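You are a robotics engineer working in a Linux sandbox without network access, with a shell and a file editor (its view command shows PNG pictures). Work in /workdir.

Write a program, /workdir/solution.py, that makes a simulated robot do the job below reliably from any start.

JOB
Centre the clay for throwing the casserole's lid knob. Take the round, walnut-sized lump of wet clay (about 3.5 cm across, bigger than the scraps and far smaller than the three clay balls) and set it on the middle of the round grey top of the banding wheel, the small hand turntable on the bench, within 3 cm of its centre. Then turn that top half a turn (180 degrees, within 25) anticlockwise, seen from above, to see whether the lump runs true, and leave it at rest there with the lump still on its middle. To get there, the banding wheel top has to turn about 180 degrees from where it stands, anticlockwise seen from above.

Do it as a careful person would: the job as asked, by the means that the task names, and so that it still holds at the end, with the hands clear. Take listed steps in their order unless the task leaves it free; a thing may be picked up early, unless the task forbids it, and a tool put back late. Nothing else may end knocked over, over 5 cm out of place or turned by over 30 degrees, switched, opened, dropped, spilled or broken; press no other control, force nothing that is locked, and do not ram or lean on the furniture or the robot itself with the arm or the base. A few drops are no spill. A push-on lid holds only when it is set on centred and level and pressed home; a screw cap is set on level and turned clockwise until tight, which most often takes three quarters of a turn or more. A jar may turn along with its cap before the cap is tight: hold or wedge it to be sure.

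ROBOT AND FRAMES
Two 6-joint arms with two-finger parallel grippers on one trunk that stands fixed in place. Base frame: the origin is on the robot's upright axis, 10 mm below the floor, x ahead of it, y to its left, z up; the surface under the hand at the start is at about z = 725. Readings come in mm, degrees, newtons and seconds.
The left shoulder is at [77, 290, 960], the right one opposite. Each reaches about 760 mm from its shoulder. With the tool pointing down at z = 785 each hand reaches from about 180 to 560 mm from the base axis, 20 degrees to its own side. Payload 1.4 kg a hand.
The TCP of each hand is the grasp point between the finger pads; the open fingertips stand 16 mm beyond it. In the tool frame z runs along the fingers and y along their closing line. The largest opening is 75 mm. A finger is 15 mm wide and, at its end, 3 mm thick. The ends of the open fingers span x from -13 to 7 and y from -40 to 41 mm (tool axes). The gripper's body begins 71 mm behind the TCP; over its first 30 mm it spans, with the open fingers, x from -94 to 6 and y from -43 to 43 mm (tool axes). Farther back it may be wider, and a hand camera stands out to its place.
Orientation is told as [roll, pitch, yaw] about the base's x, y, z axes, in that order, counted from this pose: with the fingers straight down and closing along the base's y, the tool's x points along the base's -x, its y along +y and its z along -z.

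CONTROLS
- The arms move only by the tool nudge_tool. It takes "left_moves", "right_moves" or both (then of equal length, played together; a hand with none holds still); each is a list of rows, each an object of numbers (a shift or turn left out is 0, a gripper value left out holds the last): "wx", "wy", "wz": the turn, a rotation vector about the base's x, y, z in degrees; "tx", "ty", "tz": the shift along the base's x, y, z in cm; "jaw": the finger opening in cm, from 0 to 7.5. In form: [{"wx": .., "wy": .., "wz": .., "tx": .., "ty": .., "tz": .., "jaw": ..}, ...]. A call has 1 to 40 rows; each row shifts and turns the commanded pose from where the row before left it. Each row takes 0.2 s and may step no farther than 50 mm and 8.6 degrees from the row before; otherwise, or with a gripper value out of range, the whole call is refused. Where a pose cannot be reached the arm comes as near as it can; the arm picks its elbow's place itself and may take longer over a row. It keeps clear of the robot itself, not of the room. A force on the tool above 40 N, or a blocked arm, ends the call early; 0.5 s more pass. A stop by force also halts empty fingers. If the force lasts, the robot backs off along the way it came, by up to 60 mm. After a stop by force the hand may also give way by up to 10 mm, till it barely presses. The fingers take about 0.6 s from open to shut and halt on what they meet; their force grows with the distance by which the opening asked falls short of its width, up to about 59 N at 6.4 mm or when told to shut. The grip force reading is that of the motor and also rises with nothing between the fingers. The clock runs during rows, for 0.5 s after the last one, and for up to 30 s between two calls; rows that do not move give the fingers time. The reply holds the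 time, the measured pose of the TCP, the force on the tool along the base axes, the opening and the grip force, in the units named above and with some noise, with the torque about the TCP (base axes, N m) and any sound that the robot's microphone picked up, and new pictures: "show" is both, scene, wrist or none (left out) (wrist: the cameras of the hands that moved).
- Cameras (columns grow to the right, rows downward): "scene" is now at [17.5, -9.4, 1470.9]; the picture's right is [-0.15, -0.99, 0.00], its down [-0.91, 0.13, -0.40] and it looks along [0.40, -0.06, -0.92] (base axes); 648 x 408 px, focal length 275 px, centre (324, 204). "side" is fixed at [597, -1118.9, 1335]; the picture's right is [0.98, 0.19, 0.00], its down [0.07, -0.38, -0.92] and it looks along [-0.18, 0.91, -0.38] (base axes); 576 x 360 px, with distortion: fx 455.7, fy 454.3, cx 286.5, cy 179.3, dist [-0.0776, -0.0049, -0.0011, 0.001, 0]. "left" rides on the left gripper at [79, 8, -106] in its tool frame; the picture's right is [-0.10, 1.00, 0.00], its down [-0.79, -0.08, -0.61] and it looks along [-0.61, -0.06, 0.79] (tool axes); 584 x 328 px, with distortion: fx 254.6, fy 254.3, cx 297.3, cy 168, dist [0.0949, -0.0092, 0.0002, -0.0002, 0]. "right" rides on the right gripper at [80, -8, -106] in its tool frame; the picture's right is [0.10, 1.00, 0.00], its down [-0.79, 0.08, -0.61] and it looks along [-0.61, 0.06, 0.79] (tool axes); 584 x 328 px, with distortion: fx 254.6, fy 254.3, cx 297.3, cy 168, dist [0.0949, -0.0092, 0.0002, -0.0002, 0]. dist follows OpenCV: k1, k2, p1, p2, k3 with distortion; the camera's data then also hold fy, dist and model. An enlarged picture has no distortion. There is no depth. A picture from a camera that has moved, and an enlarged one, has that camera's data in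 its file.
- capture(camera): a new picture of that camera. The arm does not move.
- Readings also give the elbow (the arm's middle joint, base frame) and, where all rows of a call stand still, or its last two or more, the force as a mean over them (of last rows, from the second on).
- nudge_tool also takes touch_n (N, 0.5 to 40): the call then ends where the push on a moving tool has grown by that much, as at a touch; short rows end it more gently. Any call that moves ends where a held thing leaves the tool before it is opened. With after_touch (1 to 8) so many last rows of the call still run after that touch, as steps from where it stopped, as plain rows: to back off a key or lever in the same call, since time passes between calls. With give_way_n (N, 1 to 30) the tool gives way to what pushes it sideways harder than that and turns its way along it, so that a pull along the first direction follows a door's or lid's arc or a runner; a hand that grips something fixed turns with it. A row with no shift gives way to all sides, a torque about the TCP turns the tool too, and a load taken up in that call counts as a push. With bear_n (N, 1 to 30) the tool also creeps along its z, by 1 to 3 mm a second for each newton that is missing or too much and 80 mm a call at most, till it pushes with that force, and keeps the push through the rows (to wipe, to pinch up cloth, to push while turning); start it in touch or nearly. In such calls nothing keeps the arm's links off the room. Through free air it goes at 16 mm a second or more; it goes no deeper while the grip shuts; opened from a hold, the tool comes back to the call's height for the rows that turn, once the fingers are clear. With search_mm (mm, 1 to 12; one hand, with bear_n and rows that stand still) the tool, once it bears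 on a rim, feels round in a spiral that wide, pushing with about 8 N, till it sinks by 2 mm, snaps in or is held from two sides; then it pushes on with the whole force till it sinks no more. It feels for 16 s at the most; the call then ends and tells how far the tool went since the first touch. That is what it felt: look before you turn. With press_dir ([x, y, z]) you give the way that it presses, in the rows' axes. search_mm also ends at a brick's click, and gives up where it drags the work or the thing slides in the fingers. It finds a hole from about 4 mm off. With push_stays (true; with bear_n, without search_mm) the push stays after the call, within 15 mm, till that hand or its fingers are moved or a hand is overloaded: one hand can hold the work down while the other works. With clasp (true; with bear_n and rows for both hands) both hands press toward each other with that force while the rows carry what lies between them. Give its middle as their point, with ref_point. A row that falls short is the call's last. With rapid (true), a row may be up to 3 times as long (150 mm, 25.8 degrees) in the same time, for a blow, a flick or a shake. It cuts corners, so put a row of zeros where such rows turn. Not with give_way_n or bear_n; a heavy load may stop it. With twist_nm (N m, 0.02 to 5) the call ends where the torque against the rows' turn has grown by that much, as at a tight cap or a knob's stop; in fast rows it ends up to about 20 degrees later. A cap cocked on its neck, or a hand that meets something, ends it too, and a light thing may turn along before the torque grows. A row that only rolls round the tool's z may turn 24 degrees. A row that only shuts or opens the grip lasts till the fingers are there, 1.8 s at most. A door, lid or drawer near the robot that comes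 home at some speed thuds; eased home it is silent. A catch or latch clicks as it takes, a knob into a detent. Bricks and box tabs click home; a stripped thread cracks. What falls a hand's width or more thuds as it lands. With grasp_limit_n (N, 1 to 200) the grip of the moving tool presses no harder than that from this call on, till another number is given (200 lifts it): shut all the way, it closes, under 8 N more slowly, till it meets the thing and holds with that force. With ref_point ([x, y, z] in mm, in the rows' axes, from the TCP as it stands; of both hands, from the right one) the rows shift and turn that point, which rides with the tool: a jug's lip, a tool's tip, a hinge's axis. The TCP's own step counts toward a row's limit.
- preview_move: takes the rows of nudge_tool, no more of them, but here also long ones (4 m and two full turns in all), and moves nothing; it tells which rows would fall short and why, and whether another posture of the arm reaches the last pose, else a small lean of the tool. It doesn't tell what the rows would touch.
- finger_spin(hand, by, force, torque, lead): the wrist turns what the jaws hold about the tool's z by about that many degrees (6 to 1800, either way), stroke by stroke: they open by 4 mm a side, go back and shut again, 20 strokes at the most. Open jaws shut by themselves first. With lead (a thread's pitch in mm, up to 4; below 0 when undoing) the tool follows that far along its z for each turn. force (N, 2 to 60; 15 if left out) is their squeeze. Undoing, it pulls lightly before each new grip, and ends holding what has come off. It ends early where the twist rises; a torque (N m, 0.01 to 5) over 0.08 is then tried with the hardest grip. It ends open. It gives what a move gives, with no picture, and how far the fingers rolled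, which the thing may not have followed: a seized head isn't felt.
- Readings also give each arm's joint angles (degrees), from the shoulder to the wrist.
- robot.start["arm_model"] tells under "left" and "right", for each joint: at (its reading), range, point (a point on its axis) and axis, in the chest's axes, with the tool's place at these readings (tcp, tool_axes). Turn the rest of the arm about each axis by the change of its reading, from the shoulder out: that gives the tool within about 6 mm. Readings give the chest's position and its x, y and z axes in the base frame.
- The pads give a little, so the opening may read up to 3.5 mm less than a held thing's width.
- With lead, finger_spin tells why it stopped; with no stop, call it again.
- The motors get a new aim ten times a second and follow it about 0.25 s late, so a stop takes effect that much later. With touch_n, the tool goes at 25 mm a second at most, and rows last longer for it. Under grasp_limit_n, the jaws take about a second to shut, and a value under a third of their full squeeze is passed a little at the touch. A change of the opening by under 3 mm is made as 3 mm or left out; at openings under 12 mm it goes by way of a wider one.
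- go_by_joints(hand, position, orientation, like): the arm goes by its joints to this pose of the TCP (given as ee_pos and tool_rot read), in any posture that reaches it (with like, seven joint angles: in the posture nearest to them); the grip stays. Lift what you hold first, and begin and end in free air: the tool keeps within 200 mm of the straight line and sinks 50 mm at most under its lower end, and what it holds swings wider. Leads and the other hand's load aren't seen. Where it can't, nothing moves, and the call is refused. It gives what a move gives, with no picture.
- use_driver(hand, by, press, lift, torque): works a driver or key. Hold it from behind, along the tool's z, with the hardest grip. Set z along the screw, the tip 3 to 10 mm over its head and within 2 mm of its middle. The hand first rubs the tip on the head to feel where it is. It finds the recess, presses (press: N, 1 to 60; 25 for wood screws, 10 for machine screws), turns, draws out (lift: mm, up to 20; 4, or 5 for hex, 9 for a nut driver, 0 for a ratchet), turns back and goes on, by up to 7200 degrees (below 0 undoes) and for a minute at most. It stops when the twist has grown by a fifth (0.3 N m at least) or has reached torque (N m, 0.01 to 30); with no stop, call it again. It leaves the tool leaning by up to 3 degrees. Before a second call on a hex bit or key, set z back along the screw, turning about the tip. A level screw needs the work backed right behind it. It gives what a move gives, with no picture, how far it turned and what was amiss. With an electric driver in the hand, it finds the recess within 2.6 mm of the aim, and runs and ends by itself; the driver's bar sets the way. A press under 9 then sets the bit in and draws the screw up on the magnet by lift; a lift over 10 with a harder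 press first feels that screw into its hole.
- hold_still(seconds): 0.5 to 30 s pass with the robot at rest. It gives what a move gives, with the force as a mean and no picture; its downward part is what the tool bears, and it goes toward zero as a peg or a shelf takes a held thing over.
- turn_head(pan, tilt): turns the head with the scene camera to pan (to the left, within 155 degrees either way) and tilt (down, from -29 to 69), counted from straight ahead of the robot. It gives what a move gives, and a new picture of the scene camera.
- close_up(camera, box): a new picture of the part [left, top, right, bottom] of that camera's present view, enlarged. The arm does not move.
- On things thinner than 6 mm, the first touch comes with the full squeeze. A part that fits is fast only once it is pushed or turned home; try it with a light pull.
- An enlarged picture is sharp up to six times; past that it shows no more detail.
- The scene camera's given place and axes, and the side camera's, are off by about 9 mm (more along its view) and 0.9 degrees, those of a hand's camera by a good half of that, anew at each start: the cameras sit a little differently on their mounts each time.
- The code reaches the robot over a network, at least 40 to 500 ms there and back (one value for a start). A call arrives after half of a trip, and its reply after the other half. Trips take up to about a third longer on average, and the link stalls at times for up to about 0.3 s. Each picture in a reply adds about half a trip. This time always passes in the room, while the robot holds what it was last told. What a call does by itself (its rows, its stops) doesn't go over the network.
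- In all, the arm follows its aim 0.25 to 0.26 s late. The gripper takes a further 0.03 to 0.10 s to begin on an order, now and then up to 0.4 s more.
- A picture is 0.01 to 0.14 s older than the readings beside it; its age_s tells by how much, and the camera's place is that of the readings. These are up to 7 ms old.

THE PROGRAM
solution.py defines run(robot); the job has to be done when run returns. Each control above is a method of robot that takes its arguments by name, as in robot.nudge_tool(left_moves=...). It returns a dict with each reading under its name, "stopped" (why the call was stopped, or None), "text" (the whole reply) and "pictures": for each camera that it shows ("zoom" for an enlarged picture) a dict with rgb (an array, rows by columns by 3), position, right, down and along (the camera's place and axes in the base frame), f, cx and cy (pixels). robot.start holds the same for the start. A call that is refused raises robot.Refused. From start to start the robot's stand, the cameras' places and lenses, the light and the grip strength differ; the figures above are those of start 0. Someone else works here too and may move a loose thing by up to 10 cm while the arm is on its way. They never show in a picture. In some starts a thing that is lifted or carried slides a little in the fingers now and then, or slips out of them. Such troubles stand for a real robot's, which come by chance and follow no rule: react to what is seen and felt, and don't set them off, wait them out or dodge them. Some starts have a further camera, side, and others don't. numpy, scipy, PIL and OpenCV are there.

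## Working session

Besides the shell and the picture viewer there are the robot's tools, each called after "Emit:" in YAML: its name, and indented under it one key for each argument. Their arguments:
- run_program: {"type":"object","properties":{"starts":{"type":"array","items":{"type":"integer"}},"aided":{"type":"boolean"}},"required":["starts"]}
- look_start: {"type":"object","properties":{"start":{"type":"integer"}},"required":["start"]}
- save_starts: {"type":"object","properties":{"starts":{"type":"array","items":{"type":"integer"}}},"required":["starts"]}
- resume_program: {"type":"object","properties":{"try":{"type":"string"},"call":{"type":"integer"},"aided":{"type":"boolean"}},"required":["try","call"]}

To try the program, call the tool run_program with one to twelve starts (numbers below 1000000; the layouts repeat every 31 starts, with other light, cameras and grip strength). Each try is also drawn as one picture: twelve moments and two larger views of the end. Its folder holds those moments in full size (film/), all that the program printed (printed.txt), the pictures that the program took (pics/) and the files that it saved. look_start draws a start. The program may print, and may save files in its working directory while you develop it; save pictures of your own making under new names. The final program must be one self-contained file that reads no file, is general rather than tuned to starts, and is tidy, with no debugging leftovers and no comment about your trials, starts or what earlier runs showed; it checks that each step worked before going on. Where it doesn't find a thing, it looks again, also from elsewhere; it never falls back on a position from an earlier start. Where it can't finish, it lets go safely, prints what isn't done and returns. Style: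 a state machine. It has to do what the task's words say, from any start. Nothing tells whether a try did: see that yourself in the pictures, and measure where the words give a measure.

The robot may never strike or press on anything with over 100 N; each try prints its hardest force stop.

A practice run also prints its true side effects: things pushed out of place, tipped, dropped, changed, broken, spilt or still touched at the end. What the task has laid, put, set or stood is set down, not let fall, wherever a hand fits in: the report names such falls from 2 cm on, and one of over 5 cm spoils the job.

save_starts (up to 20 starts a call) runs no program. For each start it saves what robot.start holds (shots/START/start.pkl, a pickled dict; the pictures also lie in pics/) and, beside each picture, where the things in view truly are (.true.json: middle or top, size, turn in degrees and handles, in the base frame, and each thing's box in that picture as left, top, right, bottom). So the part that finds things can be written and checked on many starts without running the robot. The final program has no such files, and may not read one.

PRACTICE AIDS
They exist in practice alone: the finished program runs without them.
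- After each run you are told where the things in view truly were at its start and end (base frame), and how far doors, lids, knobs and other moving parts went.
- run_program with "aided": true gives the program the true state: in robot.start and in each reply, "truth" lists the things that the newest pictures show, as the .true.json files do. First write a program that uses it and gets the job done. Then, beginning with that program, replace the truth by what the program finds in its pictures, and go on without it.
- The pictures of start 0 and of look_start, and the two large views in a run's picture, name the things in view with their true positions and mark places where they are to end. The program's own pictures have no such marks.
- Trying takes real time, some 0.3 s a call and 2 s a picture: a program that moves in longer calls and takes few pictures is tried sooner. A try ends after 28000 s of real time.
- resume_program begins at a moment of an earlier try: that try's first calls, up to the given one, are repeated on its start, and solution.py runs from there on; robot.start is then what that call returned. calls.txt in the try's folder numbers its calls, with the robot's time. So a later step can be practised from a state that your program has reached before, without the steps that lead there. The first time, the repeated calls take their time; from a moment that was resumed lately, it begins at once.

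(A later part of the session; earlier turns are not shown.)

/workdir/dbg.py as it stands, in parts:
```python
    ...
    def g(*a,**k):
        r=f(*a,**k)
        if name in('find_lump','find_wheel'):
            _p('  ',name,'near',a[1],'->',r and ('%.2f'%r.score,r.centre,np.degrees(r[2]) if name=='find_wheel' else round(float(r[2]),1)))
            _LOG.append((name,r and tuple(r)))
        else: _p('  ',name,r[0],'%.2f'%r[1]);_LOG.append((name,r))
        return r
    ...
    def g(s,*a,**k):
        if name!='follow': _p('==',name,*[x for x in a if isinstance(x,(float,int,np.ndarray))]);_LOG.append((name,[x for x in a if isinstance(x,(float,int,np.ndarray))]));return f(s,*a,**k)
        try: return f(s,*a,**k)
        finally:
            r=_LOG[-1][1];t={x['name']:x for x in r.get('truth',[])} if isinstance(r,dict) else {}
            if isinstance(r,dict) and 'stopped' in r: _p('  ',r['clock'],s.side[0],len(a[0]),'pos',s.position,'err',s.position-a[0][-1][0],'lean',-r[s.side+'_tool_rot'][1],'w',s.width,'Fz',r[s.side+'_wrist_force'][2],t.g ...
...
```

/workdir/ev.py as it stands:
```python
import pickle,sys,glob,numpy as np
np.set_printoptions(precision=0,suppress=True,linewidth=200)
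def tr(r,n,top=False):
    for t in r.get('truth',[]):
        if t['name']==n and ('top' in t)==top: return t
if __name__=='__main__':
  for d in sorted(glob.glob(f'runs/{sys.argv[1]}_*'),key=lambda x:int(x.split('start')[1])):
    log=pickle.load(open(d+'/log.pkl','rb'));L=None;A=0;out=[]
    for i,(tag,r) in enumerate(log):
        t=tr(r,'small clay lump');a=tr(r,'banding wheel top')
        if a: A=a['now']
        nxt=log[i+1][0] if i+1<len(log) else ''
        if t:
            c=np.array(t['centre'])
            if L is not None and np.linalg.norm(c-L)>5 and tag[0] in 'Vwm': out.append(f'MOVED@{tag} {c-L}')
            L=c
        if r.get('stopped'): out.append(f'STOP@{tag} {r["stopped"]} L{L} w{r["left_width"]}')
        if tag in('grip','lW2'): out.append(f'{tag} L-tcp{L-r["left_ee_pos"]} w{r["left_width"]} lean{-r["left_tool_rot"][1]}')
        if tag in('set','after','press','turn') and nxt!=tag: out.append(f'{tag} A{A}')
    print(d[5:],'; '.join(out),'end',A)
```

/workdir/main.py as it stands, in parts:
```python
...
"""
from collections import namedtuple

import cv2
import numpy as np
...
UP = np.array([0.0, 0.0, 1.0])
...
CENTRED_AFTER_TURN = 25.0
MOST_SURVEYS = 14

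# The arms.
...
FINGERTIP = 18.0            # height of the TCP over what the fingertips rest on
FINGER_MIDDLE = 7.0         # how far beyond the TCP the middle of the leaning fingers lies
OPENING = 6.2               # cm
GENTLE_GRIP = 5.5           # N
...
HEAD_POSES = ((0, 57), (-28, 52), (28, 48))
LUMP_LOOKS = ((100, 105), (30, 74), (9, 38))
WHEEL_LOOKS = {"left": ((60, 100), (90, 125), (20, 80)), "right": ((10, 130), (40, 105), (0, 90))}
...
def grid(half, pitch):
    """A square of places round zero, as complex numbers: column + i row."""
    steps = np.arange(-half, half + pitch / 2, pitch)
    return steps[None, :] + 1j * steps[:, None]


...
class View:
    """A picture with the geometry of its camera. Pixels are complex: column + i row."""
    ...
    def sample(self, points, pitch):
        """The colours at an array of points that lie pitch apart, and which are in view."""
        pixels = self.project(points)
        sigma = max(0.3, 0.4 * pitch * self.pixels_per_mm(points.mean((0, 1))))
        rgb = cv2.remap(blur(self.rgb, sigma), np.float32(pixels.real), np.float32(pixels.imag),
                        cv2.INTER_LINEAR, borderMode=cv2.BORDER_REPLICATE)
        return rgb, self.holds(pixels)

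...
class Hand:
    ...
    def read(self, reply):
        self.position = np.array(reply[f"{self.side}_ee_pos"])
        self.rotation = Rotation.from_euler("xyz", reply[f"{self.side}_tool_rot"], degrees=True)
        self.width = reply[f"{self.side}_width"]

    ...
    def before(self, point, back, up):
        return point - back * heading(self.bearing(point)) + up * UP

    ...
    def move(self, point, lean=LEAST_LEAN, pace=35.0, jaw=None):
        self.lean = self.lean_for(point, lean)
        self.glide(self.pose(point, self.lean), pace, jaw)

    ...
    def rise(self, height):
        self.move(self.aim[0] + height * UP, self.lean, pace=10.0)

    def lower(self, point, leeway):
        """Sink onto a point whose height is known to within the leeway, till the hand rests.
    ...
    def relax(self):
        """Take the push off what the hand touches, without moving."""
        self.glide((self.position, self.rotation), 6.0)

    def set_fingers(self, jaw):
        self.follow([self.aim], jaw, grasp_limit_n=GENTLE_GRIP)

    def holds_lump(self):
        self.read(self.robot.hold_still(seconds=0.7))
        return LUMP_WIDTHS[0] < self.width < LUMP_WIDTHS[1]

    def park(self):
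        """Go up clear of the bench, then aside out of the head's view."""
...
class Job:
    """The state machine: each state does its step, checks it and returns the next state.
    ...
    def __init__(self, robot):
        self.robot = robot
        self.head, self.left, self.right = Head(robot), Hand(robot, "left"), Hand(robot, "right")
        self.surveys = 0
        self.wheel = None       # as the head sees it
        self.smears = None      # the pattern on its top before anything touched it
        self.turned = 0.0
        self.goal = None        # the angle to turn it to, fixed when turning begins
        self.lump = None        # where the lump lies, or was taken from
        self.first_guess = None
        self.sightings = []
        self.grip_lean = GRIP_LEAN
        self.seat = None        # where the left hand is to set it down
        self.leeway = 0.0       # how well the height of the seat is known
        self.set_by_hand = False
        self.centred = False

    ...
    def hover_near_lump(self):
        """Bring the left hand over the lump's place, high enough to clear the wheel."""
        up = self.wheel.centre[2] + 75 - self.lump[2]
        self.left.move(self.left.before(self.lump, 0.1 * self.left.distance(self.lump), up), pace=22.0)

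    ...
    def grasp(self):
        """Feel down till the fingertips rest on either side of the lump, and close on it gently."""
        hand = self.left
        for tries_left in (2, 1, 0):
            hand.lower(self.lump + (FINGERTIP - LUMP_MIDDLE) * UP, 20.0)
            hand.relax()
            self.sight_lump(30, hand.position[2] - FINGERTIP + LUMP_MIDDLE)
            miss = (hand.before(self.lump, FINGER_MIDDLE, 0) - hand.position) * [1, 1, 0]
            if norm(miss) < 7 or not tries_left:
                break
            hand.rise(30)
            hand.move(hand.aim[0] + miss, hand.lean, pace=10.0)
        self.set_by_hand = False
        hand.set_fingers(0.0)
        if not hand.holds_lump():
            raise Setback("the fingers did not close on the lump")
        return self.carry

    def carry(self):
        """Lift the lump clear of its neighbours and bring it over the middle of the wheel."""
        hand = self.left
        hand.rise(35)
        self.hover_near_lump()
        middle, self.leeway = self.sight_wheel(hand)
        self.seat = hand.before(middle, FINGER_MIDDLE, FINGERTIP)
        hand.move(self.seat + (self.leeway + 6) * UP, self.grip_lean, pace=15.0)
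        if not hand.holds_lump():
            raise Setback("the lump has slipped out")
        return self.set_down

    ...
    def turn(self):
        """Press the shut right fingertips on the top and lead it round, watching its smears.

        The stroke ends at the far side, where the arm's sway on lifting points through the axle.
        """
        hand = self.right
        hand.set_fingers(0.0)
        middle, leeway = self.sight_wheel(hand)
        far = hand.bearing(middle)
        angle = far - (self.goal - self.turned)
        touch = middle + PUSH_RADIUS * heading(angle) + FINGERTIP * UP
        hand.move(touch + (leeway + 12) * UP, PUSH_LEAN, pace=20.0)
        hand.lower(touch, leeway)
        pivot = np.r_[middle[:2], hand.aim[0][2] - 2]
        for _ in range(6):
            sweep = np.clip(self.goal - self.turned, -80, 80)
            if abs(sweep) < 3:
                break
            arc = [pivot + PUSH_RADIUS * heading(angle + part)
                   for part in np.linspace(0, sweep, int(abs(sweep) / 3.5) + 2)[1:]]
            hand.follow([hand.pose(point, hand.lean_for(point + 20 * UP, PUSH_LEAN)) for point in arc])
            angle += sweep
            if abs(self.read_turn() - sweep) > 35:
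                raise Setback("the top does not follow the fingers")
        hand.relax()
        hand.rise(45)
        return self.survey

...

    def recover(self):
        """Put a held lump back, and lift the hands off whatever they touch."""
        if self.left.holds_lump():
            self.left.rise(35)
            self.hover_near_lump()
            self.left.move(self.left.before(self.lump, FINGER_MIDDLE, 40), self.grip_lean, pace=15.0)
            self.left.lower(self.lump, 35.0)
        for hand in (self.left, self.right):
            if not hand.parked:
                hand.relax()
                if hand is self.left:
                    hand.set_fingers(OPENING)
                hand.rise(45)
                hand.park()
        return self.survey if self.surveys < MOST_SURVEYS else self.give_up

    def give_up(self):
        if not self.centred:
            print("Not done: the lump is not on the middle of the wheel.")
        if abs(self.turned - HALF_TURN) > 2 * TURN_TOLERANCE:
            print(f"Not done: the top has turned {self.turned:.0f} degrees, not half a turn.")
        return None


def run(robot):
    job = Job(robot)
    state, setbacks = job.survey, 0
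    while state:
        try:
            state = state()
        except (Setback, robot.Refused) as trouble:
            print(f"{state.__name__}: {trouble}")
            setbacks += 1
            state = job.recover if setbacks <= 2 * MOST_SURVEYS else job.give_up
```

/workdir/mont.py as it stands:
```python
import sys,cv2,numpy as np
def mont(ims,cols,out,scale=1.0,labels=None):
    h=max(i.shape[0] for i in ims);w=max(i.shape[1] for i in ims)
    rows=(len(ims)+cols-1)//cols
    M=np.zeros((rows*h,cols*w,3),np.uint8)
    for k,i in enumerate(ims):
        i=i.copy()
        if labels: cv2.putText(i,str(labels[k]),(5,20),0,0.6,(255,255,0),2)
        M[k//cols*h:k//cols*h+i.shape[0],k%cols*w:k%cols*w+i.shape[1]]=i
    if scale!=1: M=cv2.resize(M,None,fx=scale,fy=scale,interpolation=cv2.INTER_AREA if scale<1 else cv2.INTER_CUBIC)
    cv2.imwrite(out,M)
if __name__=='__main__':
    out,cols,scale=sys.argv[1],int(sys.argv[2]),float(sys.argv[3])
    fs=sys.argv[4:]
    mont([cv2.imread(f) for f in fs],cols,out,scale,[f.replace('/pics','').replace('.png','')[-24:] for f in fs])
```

```bash
cd /workdir && cat > rib.py <<'EOF'
import pickle,sys,glob,numpy as np
from ev import tr
for d in sorted(glob.glob(f'runs/{sys.argv[1]}_*')):
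    log=pickle.load(open(d+'/log.pkl','rb'));prev=None;o=[];st=''
    for t,r in log:
        if t in('survey','reach','grasp','carry','set_down','turn','finish','recover'): st=t
        if isinstance(r,dict):
            x=tr(r,'pointed wooden rib')
            if x:
                if prev is None: first=x
                cur=(x['centre'],x.get('yaw',x.get('turn')))
                if cur!=prev: o.append(f"{st}/{t[:5]} {cur}")
                prev=cur
    print(d,o)
print(first)
EOF
python3 rib.py 007; cd runs/007_start12; sed 's/array//g; s/  */ /g' dbg.txt | sed -n '/== grasp/,/== set_down/p' | cut -c1-130 | tail -20; ls pics/*png | tr '\n' ' '
```

```text
runs/007_start0 ['reach/nudge ([599.0, 158.0, 728.0], -91.0)', 'carry/nudge ([594.0, 157.0, 728.0], -86.0)']
runs/007_start1 ['reach/nudge ([548.0, 245.0, 719.0], -84.0)', 'carry/nudge ([544.0, 244.0, 719.0], -79.0)']
runs/007_start11 ['reach/nudge ([623.0, 148.0, 714.0], -93.0)', 'grasp/nudge ([623.0, 149.0, 714.0], -92.0)', 'carry/nudge ([617.0, 148.0, 714.0], -85.0)']
runs/007_start12 ['reach/nudge ([565.0, 229.0, 725.0], -83.0)', 'carry/nudge ([563.0, 229.0, 729.0], -78.0)', 'carry/nudge ([559.0, 265.0, 725.0], -33.0)']
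runs/007_start20 ['reach/nudge ([626.0, 181.0, 725.0], -93.0)', 'carry/nudge ([624.0, 183.0, 726.0], -88.0)', 'carry/nudge ([624.0, 183.0, 725.0], -88.0)']
runs/007_start5 ['reach/nudge ([600.0, 174.0, 724.0], -91.0)', 'carry/nudge ([596.0, 174.0, 729.0], -86.0)', 'carry/nudge ([596.0, 176.0, 724.0], -85.0)']
{'name': 'pointed wooden rib', 'centre': [600.0, 174.0, 724.0], 'size': [64.0, 85.0, 6.0], 'yaw': -91.0, 'tilt': 0, 'foot_top_z': [721.0, 727.0]}
 30.4 l 1 pos [610. 254.5 751.7] err [4.5 1.2 7.3] lean 25.7 w 61.9 Fz 1.6 [618.0, 255.0, 735.0] -0.0 
 31.4 l 1 pos [609.3 254.6 748.7] err [3.8 1.3 7.3] lean 25.6 w 61.9 Fz 1.7 [618.0, 255.0, 735.0] -0.0 
 32.3 l 1 pos [608.7 254.9 744.6] err [3.2 1.6 6.2] lean 25.4 w 61.9 Fz 1.8 [618.0, 255.0, 735.0] -0.0 
 33.4 l 1 pos [610.6 254.8 744.5] err [5.1 1.5 9.1] lean 25.8 w 61.9 Fz 1.9 [618.0, 255.0, 735.0] -0.0 
 34.3 l 1 pos [610.1 254.7 741.7] err [4.6 1.4 9.3] lean 25.8 w 61.9 Fz 2.3 [618.0, 255.0, 735.0] -0.0 
 35.3 l 1 pos [610.1 254.7 741.6] err [ 4.6 1.4 12.2] lean 25.8 w 61.9 Fz 4.6 [618.0, 255.0, 735.0] -0.0 
 36.3 l 1 pos [610. 254.7 741.3] err [ 4.5 1.4 14.9] lean 25.8 w 61.9 Fz 4.4 [618.0, 255.0, 735.0] -0.0 
 37.3 l 1 pos [610.2 254.5 741.2] err [ 4.7 1.2 17.8] lean 25.7 w 61.9 Fz 5.6 [618.0, 255.0, 735.0] -0.0 
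== relax
 38.9 l 4 pos [611.6 255. 743.7] err [1.4 0.5 2.5] lean 26.0 w 61.9 Fz 0.7 [618.0, 255.0, 735.0] -0.0 
 find_lump near [611.1 252.7 743.5] -> ('2.05', ([610.6, 252.4, 742.5]), 16.0)
 locate_lump [615.4 251.6 740. ] 1.21
 42.4 l 1 pos [613.6 254.8 744.6] err [3.4 0.3 3.4] lean 26.3 w 33.1 Fz 1.0 [618.0, 257.0, 735.0] -0.0 
== carry
 45.5 l 4 pos [605. 255.7 761.7] err [ -5.2 1.2 -14.5] lean 23.7 w 33.1 Fz -2.1 [609.0, 258.0, 751.0] -0.0 
 47.3 l 5 pos [560.4 258. 848.4] err [ 0.5 1.6 -3.9] lean 10.9 w 33.1 Fz -0.4 [562.0, 260.0, 839.0] -0.0 
 50.9 l 14 pos [395.4 -92.6 880.4] err [ 4.3 -0.5 3.1] lean 16.7 w 33.1 Fz -0.2 [399.0, -89.0, 868.0] -0.0 
 find_wheel near [ 429.8 -137.9 777.3] -> ('0.32', ([ 415.9, -150.6, 810.7]), ([ 0.9, -1.1]))
 53.7 l 4 pos [ 411.7 -139.9 858.3] err [1.3 3.8 1. ] lean 25.7 w 33.1 Fz -1.1 [417.0, -136.0, 845.0] -0.0 
== set_down
pics/000_left.png pics/000_right.png pics/000_scene.png pics/000_side.png pics/004_scene.png pics/005_zoom.png pics/006_zoom.png pics/007_zoom.png pics/008_zoom.png pics/009_zoom.png pics/010_zoom.png pics/013_zoom.png pics/016_zoom.png pics/018_zoom.png pics/041_zoom.png pics/049_zoom.png pics/078_zoom.png pics/082_zoom.png pics/105_zoom.png pics/107_zoom.png pics/110_zoom.png pics/116_zoom.png pics/118_zoom.png 
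```

```bash
cd /workdir && python3 - <<'EOF'
from main import *
import json
from mont import mont
d='runs/007_start12/pics/'
ims=[cv2.imread(d+n+'_zoom.png') for n in('013','018','041')]
p=json.load(open(d+'010_zoom.json'));p['rgb']=cv2.imread(d+'010_zoom.png')
v=View(p);g=grid(82,.5);pts=np.stack([626-15-g.imag,266-g.real,702+0*g.real],-1)
ims.append(np.uint8(v.sample(pts,.5)[0]))
mont(ims,2,'v/a.png',1,['V0','V2','V3','top-down 2px/mm, up=+x'])
EOF
```

```text
(no output)
```

View /workdir/v/a.png

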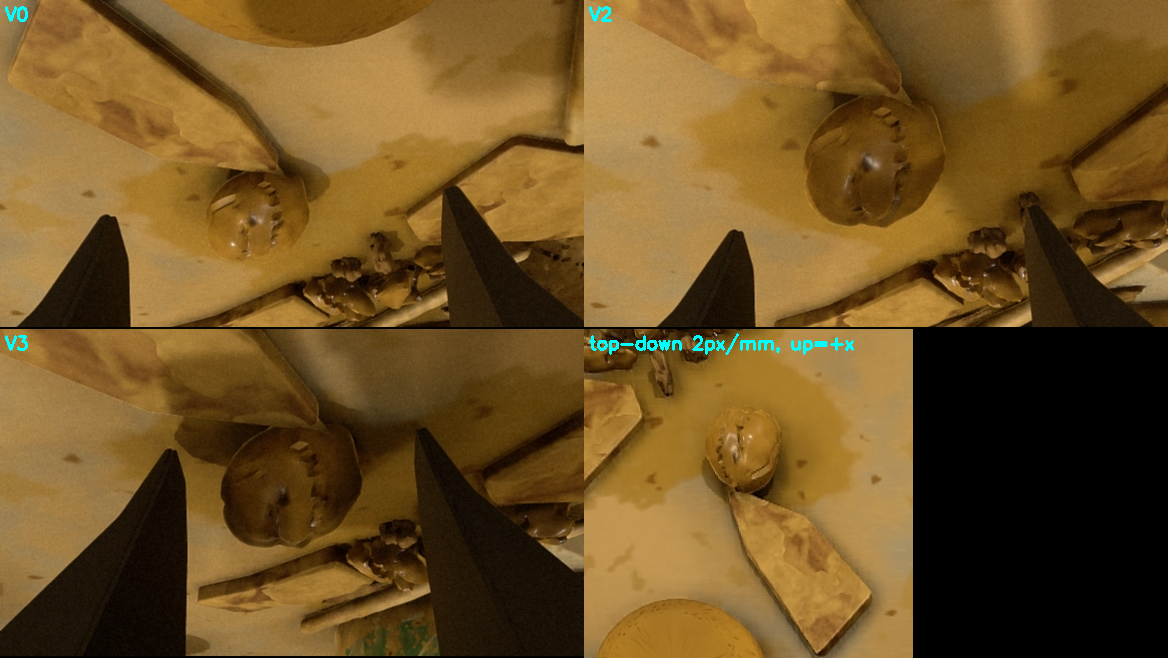

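```bash
cd /workdir && python3 - <<'EOF'
s=open('main.py').read()
s=s.replace('''OPENING = 6.2 ''','''SWAY = 5.0                  # the soft joints put a sinking hand this far out, a rising one this far in
OPENING = 6.2 ''')
s=s.replace("(9, 38))","(12, 40))")
s=s.replace('''        for tries_left in (2, 1, 0):
''','''        for tries_left in (2, 1, 0):
            hand.move(hand.before(self.lump, FINGER_MIDDLE + SWAY, 31), hand.lean, pace=10.0)
''').replace('''            hand.rise(30)
            hand.move(hand.aim[0] + miss, hand.lean, pace=10.0)
''','''            hand.rise(45)
''')
s=s.replace("self.seat = hand.before(middle, FINGER_MIDDLE, FINGERTIP)","self.seat = hand.before(middle, FINGER_MIDDLE + SWAY, FINGERTIP)")
s=s.replace('''        self.move(self.aim[0] + height * UP, self.lean, pace=10.0)
''','''        """Go up, leading outward at first so that the hand does not sway back as it starts."""
        clear = self.before(self.aim[0], -2.5 * SWAY, 5)
        self.move(clear, self.lean, pace=7.0)
        self.move(clear + (height - 5) * UP, self.lean, pace=10.0)
''')
open('main.py','w').write(s)
EOF
grep -n " 45[2-9]\.[0-9] s" runs/006_start0/calls.txt
cat > exp.py <<'EOF'
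import numpy as np
from scipy.spatial.transform import Rotation
np.set_printoptions(precision=0,suppress=True)
def run(robot):
    def go(tag,rows,**k):
        r=robot.nudge_tool(left_moves=rows,show='wrist',**k)
        L=[t['centre'] for t in r['truth'] if t['name']=='small clay lump']
        R=Rotation.from_euler('xyz',r['left_tool_rot'],degrees=True)
        print(tag,np.array(r['left_ee_pos']),'w',r['left_width'],L,L and R.inv().apply(np.array(L[0])-r['left_ee_pos']),r['stopped'])
    go('stay',[{}])
    go('close',[{'jaw':0}],grasp_limit_n=5.5)
    go('down',[{'tz':-.3}]*4)
    go('open',[{'jaw':6.2}])
    go('up',[{'tz':.7,'tx':-.3,'ty':.4}]*6)
    go('down',[{'tz':-.7,'tx':.3,'ty':-.4}]*6)
    go('press',[{'tz':-.3}]*4)
    go('up',[{'tz':.9,'tx':-.3,'ty':.4}]*6)
EOF
cp exp.py solution.py
```

```text
464:464 452.2 s nudge_tool
465:465 453.7 s nudge_tool
466:466 455.0 s hold_still
467:467 456.4 s nudge_tool
468:468 457.6 s nudge_tool
469:469 458.6 s nudge_tool
```

Emit:
resume_program:
  try: "006_start0"
  call: 467
  aided: true

```text
start 0: the program ran to its end; ended at 472 s after 8 calls; force stops 0; side effects: clay ball small is still touched; picture: runs/008_start0/film.png
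truly, at the start (base frame, mm): small clay lump middle [655.0, 177.0, 739.0]; banding wheel top [404.0, -193.0, 806.0], turned 169.0 degrees; banding wheel top middle [404.0, -193.0, 797.0], turned to -0.0 degrees (shut 0.0, open 360.0); banding wheel middle [404.0, -193.0, 750.0], turned 169.0 degrees; muddy round sponge middle [540.0, 223.0, 736.0]; middle-sized clay ball middle [580.0, -5.0, 756.0]; wet clay dab middle [508.0, 294.0, 738.0]; pointed wooden rib middle [599.0, 158.0, 728.0], turned -91.0 degrees; top bench drawer middle [412.0, -126.0, 584.0], slid to 0.0 (shut 0.0, open 360.0)
truly, at the end (base frame, mm): small clay lump middle [392.0, -86.0, 837.0]; banding wheel top [404.0, -193.0, 806.0], turned 146.0 degrees; banding wheel top middle [404.0, -193.0, 797.0], turned to -22.6 degrees (shut 0.0, open 360.0); banding wheel middle [404.0, -193.0, 750.0], turned 169.0 degrees; middle-sized clay ball middle [580.0, -5.0, 756.0]; top bench drawer middle [412.0, -126.0, 584.0], slid to 0.0 (shut 0.0, open 360.0); dry clay scrap middle [318.0, -542.0, 730.0], turned -91.0 degrees; dry clay scrap middle [268.0, -541.0, 727.0], turned -91.0 degrees; plaster block middle [327.0, -643.0, 742.0], turned -91.0 degrees; small clay ball middle [697.0, -33.0, 753.0]; kitchen scale tare button middle [516.0, -576.0, 744.0], slid to -0.0 (shut 0.0, open 2.0); pointed wooden rib middle [598.0, 158.0, 728.0], turned -89.0 degrees; muddy round sponge middle [540.0, 223.0, 736.0]; kitchen scale middle [599.0, -516.0, 734.0], turned -87.0 degrees; muddy loop tool middle [333.0, -816.0, 732.0], turned -91.0 degrees; wet clay dab middle [508.0, 294.0, 738.0]
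truly, parts that move: banding wheel top turns from 0 (shut) to 360 (open) degrees: -0 at the start, -37.5 to 16.9 on the way, -22.6 at the end; top bench drawer slides from 0 (shut) to 360 (open) mm: 0 at the start, 0 to 0 on the way, 0 at the end; kitchen scale tare button slides from 0 (shut) to 2 (open) mm: -0 at the start, -0 to -0 on the way, -0 at the end
stay [ 384. -142.  831.] w 61.9 [[407.0, -115.0, 820.0]] [-11.  34.  -8.] None
close [ 386. -142.  831.] w 18.2 [[392.0, -126.0, 819.0]] [-12.  14.  -9.] None
down [ 387. -141.  829.] w 18.2 [[393.0, -126.0, 819.0]] [-11.  14.  -7.] None
open [ 386. -142.  834.] w 61.9 [[410.0, -113.0, 823.0]] [-13.  36.  -7.] None
up [ 366. -114.  847.] w 61.9 [[389.0, -86.0, 836.0]] [-12.  35.  -8.] None
down [ 385. -138.  830.] w 61.9 [[409.0, -108.0, 819.0]] [-13.  37.  -7.] None
press [ 387. -139.  829.] w 61.9 [[410.0, -110.0, 819.0]] [-12.  35.  -7.] None
up [ 369. -115.  848.] w 61.9 [[392.0, -86.0, 837.0]] [-12.  36.  -8.] None
```

```bash
cd /workdir && python3 - <<'EOF'
s=open('exp.py').read()
s=s[:s.index("    go('stay'")]+'''    for f in (10,20,35,200):
        go('close%d'%f,[{'jaw':0},{},{}],grasp_limit_n=f)
        go('open',[{'jaw':6.2}])
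    go('up',[{'tz':.9,'tx':-.3,'ty':.4}]*6)
'''
open('solution.py','w').write(s)
EOF
```

```text
(no output)
```

Emit:
resume_program:
  try: "006_start0"
  call: 467
  aided: true

```text
start 0: the program ran to its end; ended at 479 s after 9 calls; force stops 0; side effects: clay ball small is still touched; picture: runs/009_start0/film.png
truly, at the start (base frame, mm): small clay lump middle [655.0, 177.0, 739.0]; banding wheel top [404.0, -193.0, 806.0], turned 169.0 degrees; banding wheel top middle [404.0, -193.0, 797.0], turned to -0.0 degrees (shut 0.0, open 360.0); banding wheel middle [404.0, -193.0, 750.0], turned 169.0 degrees; muddy round sponge middle [540.0, 223.0, 736.0]; middle-sized clay ball middle [580.0, -5.0, 756.0]; wet clay dab middle [508.0, 294.0, 738.0]; pointed wooden rib middle [599.0, 158.0, 728.0], turned -91.0 degrees; top bench drawer middle [412.0, -126.0, 584.0], slid to 0.0 (shut 0.0, open 360.0)
truly, at the end (base frame, mm): small clay lump middle [394.0, -81.0, 860.0]; banding wheel top [404.0, -193.0, 806.0], turned 131.0 degrees; banding wheel top middle [404.0, -193.0, 797.0], turned to -37.9 degrees (shut 0.0, open 360.0); banding wheel middle [404.0, -193.0, 750.0], turned 169.0 degrees; middle-sized clay ball middle [580.0, -5.0, 756.0]; top bench drawer middle [412.0, -126.0, 584.0], slid to 0.0 (shut 0.0, open 360.0); dry clay scrap middle [318.0, -542.0, 730.0], turned -91.0 degrees; dry clay scrap middle [268.0, -541.0, 727.0], turned -91.0 degrees; plaster block middle [327.0, -643.0, 742.0], turned -91.0 degrees; small clay ball middle [697.0, -33.0, 753.0]; kitchen scale tare button middle [516.0, -576.0, 744.0], slid to -0.0 (shut 0.0, open 2.0); pointed wooden rib middle [598.0, 158.0, 728.0],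 turned -89.0 degrees; muddy round sponge middle [540.0, 223.0, 736.0]; kitchen scale middle [599.0, -516.0, 734.0], turned -87.0 degrees; muddy loop tool middle [333.0, -816.0, 732.0], turned -91.0 degrees; wet clay dab middle [508.0, 294.0, 738.0]
truly, parts that move: banding wheel top turns from 0 (shut) to 360 (open) degrees: -0 at the start, -43 to -0 on the way, -37.9 at the end; top bench drawer slides from 0 (shut) to 360 (open) mm: 0 at the start, 0 to 0 on the way, 0 at the end; kitchen scale tare button slides from 0 (shut) to 2 (open) mm: -0 at the start, -0 to -0 on the way, -0 at the end
close10 [ 385. -141.  831.] w 19.4 [[389.0, -124.0, 820.0]] [-14.  13.  -7.] None
open [ 385. -142.  831.] w 62.3 [[407.0, -113.0, 820.0]] [-14.  35.  -8.] None
close20 [ 384. -142.  834.] w 13.7 [[390.0, -124.0, 822.0]] [-14.  15.  -8.] None
open [ 385. -142.  832.] w 62.3 [[409.0, -110.0, 820.0]] [-15.  38.  -8.] None
close35 [ 387. -142.  833.] w 9.1 [[391.0, -124.0, 821.0]] [-15.  14.  -8.] None
open [ 386. -143.  832.] w 62.3 [[411.0, -109.0, 821.0]] [-16.  40.  -7.] None
close200 [ 386. -144.  832.] w 3.0 [[394.0, -124.0, 821.0]] [-14.  18.  -7.] None
open [ 386. -144.  832.] w 61.9 [[415.0, -108.0, 820.0]] [-15.  44.  -8.] None
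up [ 367. -115.  872.] w 61.9 [[394.0, -81.0, 860.0]] [-15.  41.  -8.] None
```

```bash
cd /workdir && python3 - <<'EOF'
s=open('exp.py').read()
s=s[:s.index("    go('stay'")]+'''    u=np.array([.59,-.81])
    def row(out=0,up=0,lean=0): return dict(tx=out*u[0]/10,ty=out*u[1]/10,tz=up/10,wx=lean*u[1],wy=-lean*u[0])
    go('back',[row(-14,4,0)]*5)
    go('upright',[row(-4,0,-5)]*4)
    go('down',[row(0,-4)]*8)
    go('press',[row(0,-3)]*4)
    go('drag',[row(4,0,1.5)]*8)
    go('drag',[row(4,1,1.5)]*8)
    go('up',[row(0,9,1.5)]*6)
    go('shake',[row(-10,30),row(),row(10,-30),row(),row(-40,0),row(),row(40,0),row(),row(-40,0)],rapid=True)
'''
open('solution.py','w').write(s)
EOF
```

```text
(no output)
```

Emit:
resume_program:
  try: "006_start0"
  call: 467
  aided: true

```text
start 0: the program ran to its end; ended at 472 s after 8 calls; force stops 0; side effects: clay ball small is still touched; picture: runs/010_start0/film.png
truly, at the start (base frame, mm): small clay lump middle [655.0, 177.0, 739.0]; banding wheel top [404.0, -193.0, 806.0], turned 169.0 degrees; banding wheel top middle [404.0, -193.0, 797.0], turned to -0.0 degrees (shut 0.0, open 360.0); banding wheel middle [404.0, -193.0, 750.0], turned 169.0 degrees; muddy round sponge middle [540.0, 223.0, 736.0]; middle-sized clay ball middle [580.0, -5.0, 756.0]; wet clay dab middle [508.0, 294.0, 738.0]; pointed wooden rib middle [599.0, 158.0, 728.0], turned -91.0 degrees; top bench drawer middle [412.0, -126.0, 584.0], slid to 0.0 (shut 0.0, open 360.0)
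truly, at the end (base frame, mm): small clay lump middle [368.0, -59.0, 842.0]; banding wheel top [404.0, -193.0, 806.0], turned 129.0 degrees; banding wheel top middle [404.0, -193.0, 797.0], turned to -39.7 degrees (shut 0.0, open 360.0); banding wheel middle [404.0, -193.0, 750.0], turned 169.0 degrees; middle-sized clay ball middle [580.0, -5.0, 756.0]; top bench drawer middle [412.0, -126.0, 584.0], slid to 0.0 (shut 0.0, open 360.0); dry clay scrap middle [318.0, -542.0, 730.0], turned -91.0 degrees; dry clay scrap middle [268.0, -541.0, 727.0], turned -91.0 degrees; plaster block middle [327.0, -643.0, 742.0], turned -91.0 degrees; kitchen scale tare button middle [516.0, -576.0, 744.0], slid to -0.0 (shut 0.0, open 2.0); pointed wooden rib middle [598.0, 158.0, 728.0], turned -89.0 degrees; small clay ball middle [697.0, -33.0, 753.0]; muddy round sponge middle [540.0, 223.0, 736.0]; kitchen scale middle [599.0, -516.0, 734.0], turned -87.0 degrees; wet clay dab middle [508.0, 294.0, 738.0]; muddy loop tool middle [333.0, -816.0, 732.0], turned -91.0 degrees
truly, parts that move: banding wheel top turns from 0 (shut) to 360 (open) degrees: -0 at the start, -39.7 to -0 on the way, -39.7 at the end; top bench drawer slides from 0 (shut) to 360 (open) mm: 0 at the start, 0 to 0 on the way, 0 at the end; kitchen scale tare button slides from 0 (shut) to 2 (open) mm: -0 at the start, -0 to -0 on the way, -0 at the end
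back [342. -83. 839.] w 61.9 [[363.0, -54.0, 828.0]] [-14.  34.  -7.] None
upright [335. -71. 848.] w 61.9 [[357.0, -43.0, 842.0]] [-9. 34. -6.] None
down [332. -68. 808.] w 61.9 [[354.0, -40.0, 801.0]] [-9. 35. -7.] None
press [333. -70. 800.] w 61.9 [[356.0, -41.0, 794.0]] [-10.  36.  -7.] None
drag [338. -76. 793.] w 61.9 [[358.0, -46.0, 785.0]] [-13.  34.  -7.] None
drag [339. -82. 791.] w 62.3 [[358.0, -52.0, 781.0]] [-15.  33.  -7.] None
up [ 371. -122.  860.] w 61.9 [[393.0, -94.0, 847.0]] [-15.  34.  -7.] None
shake [347. -87. 854.] w 61.9 [[368.0, -59.0, 842.0]] [-15.  34.  -6.] None
```

```bash
cd /workdir && python3 - <<'EOF'
s=open('exp.py').read()
s=s[:s.index("    go('stay'")]+'''    u=np.array([.59,-.81])
    def row(out=0,up=0,lean=0): return dict(tx=out*u[0]/10,ty=out*u[1]/10,tz=up/10,wx=lean*u[1],wy=-lean*u[0])
    go('back',[row(-4,5,3)]*5)
    go('side',[dict(tx=-.81,ty=-.59)]*3)
    go('down',[row(0,-4)]*7)
    go('press',[row(0,-3)]*5)
    go('drag',[row(4,0,0)]*6)
    go('drag',[row(4,0,0)]*6)
    go('up',[row(0,9,.5)]*7)
'''
open('solution.py','w').write(s)
EOF
```

```text
(no output)
```

Emit:
resume_program:
  try: "006_start0"
  call: 467
  aided: true

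```text
start 0: the program ran to its end; ended at 469 s after 7 calls; force stops 0; side effects: clay ball small is still touched; picture: runs/011_start0/film.png
truly, at the start (base frame, mm): small clay lump middle [655.0, 177.0, 739.0]; banding wheel top [404.0, -193.0, 806.0], turned 169.0 degrees; banding wheel top middle [404.0, -193.0, 797.0], turned to -0.0 degrees (shut 0.0, open 360.0); banding wheel middle [404.0, -193.0, 750.0], turned 169.0 degrees; muddy round sponge middle [540.0, 223.0, 736.0]; middle-sized clay ball middle [580.0, -5.0, 756.0]; wet clay dab middle [508.0, 294.0, 738.0]; pointed wooden rib middle [599.0, 158.0, 728.0], turned -91.0 degrees; top bench drawer middle [412.0, -126.0, 584.0], slid to 0.0 (shut 0.0, open 360.0)
truly, at the end (base frame, mm): small clay lump middle [404.0, -147.0, 844.0]; banding wheel top [404.0, -193.0, 806.0], turned 117.0 degrees; banding wheel top middle [404.0, -193.0, 797.0], turned to -52.4 degrees (shut 0.0, open 360.0); banding wheel middle [404.0, -193.0, 750.0], turned 169.0 degrees; top bench drawer middle [412.0, -126.0, 584.0], slid to 0.0 (shut 0.0, open 360.0); middle-sized clay ball middle [580.0, -5.0, 756.0]; dry clay scrap middle [318.0, -542.0, 730.0], turned -91.0 degrees; dry clay scrap middle [268.0, -541.0, 727.0], turned -91.0 degrees; plaster block middle [327.0, -643.0, 742.0], turned -91.0 degrees; small clay ball middle [697.0, -33.0, 753.0]; kitchen scale tare button middle [516.0, -576.0, 744.0], slid to -0.0 (shut 0.0, open 2.0); pointed wooden rib middle [598.0, 158.0, 728.0], turned -89.0 degrees; kitchen scale middle [599.0, -516.0, 734.0], turned -87.0 degrees; muddy loop tool middle [333.0, -816.0, 732.0], turned -91.0 degrees; muddy round sponge middle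 [540.0, 223.0, 736.0]
truly, parts that move: banding wheel top turns from 0 (shut) to 360 (open) degrees: -0 at the start, -58.1 to -0 on the way, -52.4 at the end; top bench drawer slides from 0 (shut) to 360 (open) mm: 0 at the start, 0 to 0 on the way, 0 at the end; kitchen scale tare button slides from 0 (shut) to 2 (open) mm: -0 at the start, -0 to -0 on the way, -0 at the end
back [ 372. -123.  842.] w 61.9 [[394.0, -94.0, 828.0]] [-16.  35.  -7.] None
side [ 349. -138.  842.] w 61.9 [[373.0, -108.0, 828.0]] [-16.  37.  -7.] None
down [ 352. -142.  833.] w 61.9 [[377.0, -113.0, 821.0]] [-14.  37.  -6.] None
press [ 358. -148.  832.] w 61.9 [[383.0, -118.0, 820.0]] [-15.  38.  -5.] None
drag [ 372. -168.  833.] w 62.3 [[398.0, -137.0, 820.0]] [-15.  39.  -5.] None
drag [ 388. -185.  833.] w 62.3 [[413.0, -155.0, 820.0]] [-16.  38.  -6.] None
up [ 380. -176.  860.] w 61.9 [[404.0, -147.0, 844.0]] [-17.  37.  -8.] None
```

```bash
cd /workdir && python3 - <<'EOF'
s=open('main.py').read()
s=s.replace("MOST_SURVEYS = 14\n","MOST_SURVEYS = 12\nMOST_SETBACKS = 8\n")
s=s.replace("from collections import namedtuple\n","from collections import namedtuple\nfrom contextlib import suppress\n")
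a=s.index("    def recover(self):")
s=s[:a]+'''    def recover(self):
        """Put a held lump back where it was taken."""
        hand = self.left
        if hand.holds_lump():
            hand.rise(35)
            self.hover_near_lump()
            hand.move(hand.before(self.lump, 0, 40), self.grip_lean, pace=15.0)
            with suppress(Setback):
                hand.lower(self.lump, 35.0)
        return self.withdraw

    def withdraw(self):
        """Let go, lift the hands off whatever they touch and take them aside."""
        for hand, jaw in ((self.left, OPENING), (self.right, 0.0)):
            if not hand.parked:
                hand.relax()
                hand.set_fingers(jaw)
                hand.rise(45)
                hand.park()
        return self.survey if self.setbacks < MOST_SETBACKS else self.give_up

    def give_up(self):
        """Say what is left undone."""
        if not self.centred:
            print("Not done: the lump has not been set on the middle of the wheel.")
        print(f"Not done: the half turn is not confirmed; the top was last seen at {self.turned:.0f} degrees.")
        return None


def run(robot):
    job = Job(robot)
    state = job.survey
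    while state:
        try:
            state = state()
        except (Setback, robot.Refused) as trouble:
            print(f"Setback in {state.__name__}: {trouble}")
            job.setbacks += 1
            state = job.recover if job.setbacks < 2 * MOST_SETBACKS else job.give_up
'''
s=s.replace("        self.surveys = 0\n","        self.surveys = self.setbacks = 0\n")
open('main.py','w').write(s)
EOF
cat > rib.py <<'EOF'
import pickle,sys,glob,numpy as np
from ev import tr
for d in sorted(glob.glob(f'runs/{sys.argv[1]}_*')):
    log=pickle.load(open(d+'/log.pkl','rb'));first={};worst={}
    for t,r in log:
        if isinstance(r,dict):
            for x in r.get('truth',[]):
                n=x['name']
                if 'centre' not in x or any(k in n for k in('lump','wheel','crumb','scrap','dab')): continue
                a=first.setdefault(n,x);m=np.array(x['centre'])-a['centre'];y=(x.get('yaw',0)-a.get('yaw',0)+180)%360-180
                w=worst.get(n,(0,0,0));worst[n]=(round(np.hypot(*m[:2])),max(w[1],m[2]),y)
    print(d[9:],{k[-10:]:tuple(map(int,v)) for k,v in worst.items() if v[0]>1 or abs(v[2])>1 or v[1]>1})
EOF
cat main.py dbg.py > solution.py && python3 -c "import solution"
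```

```text
(no output)
```

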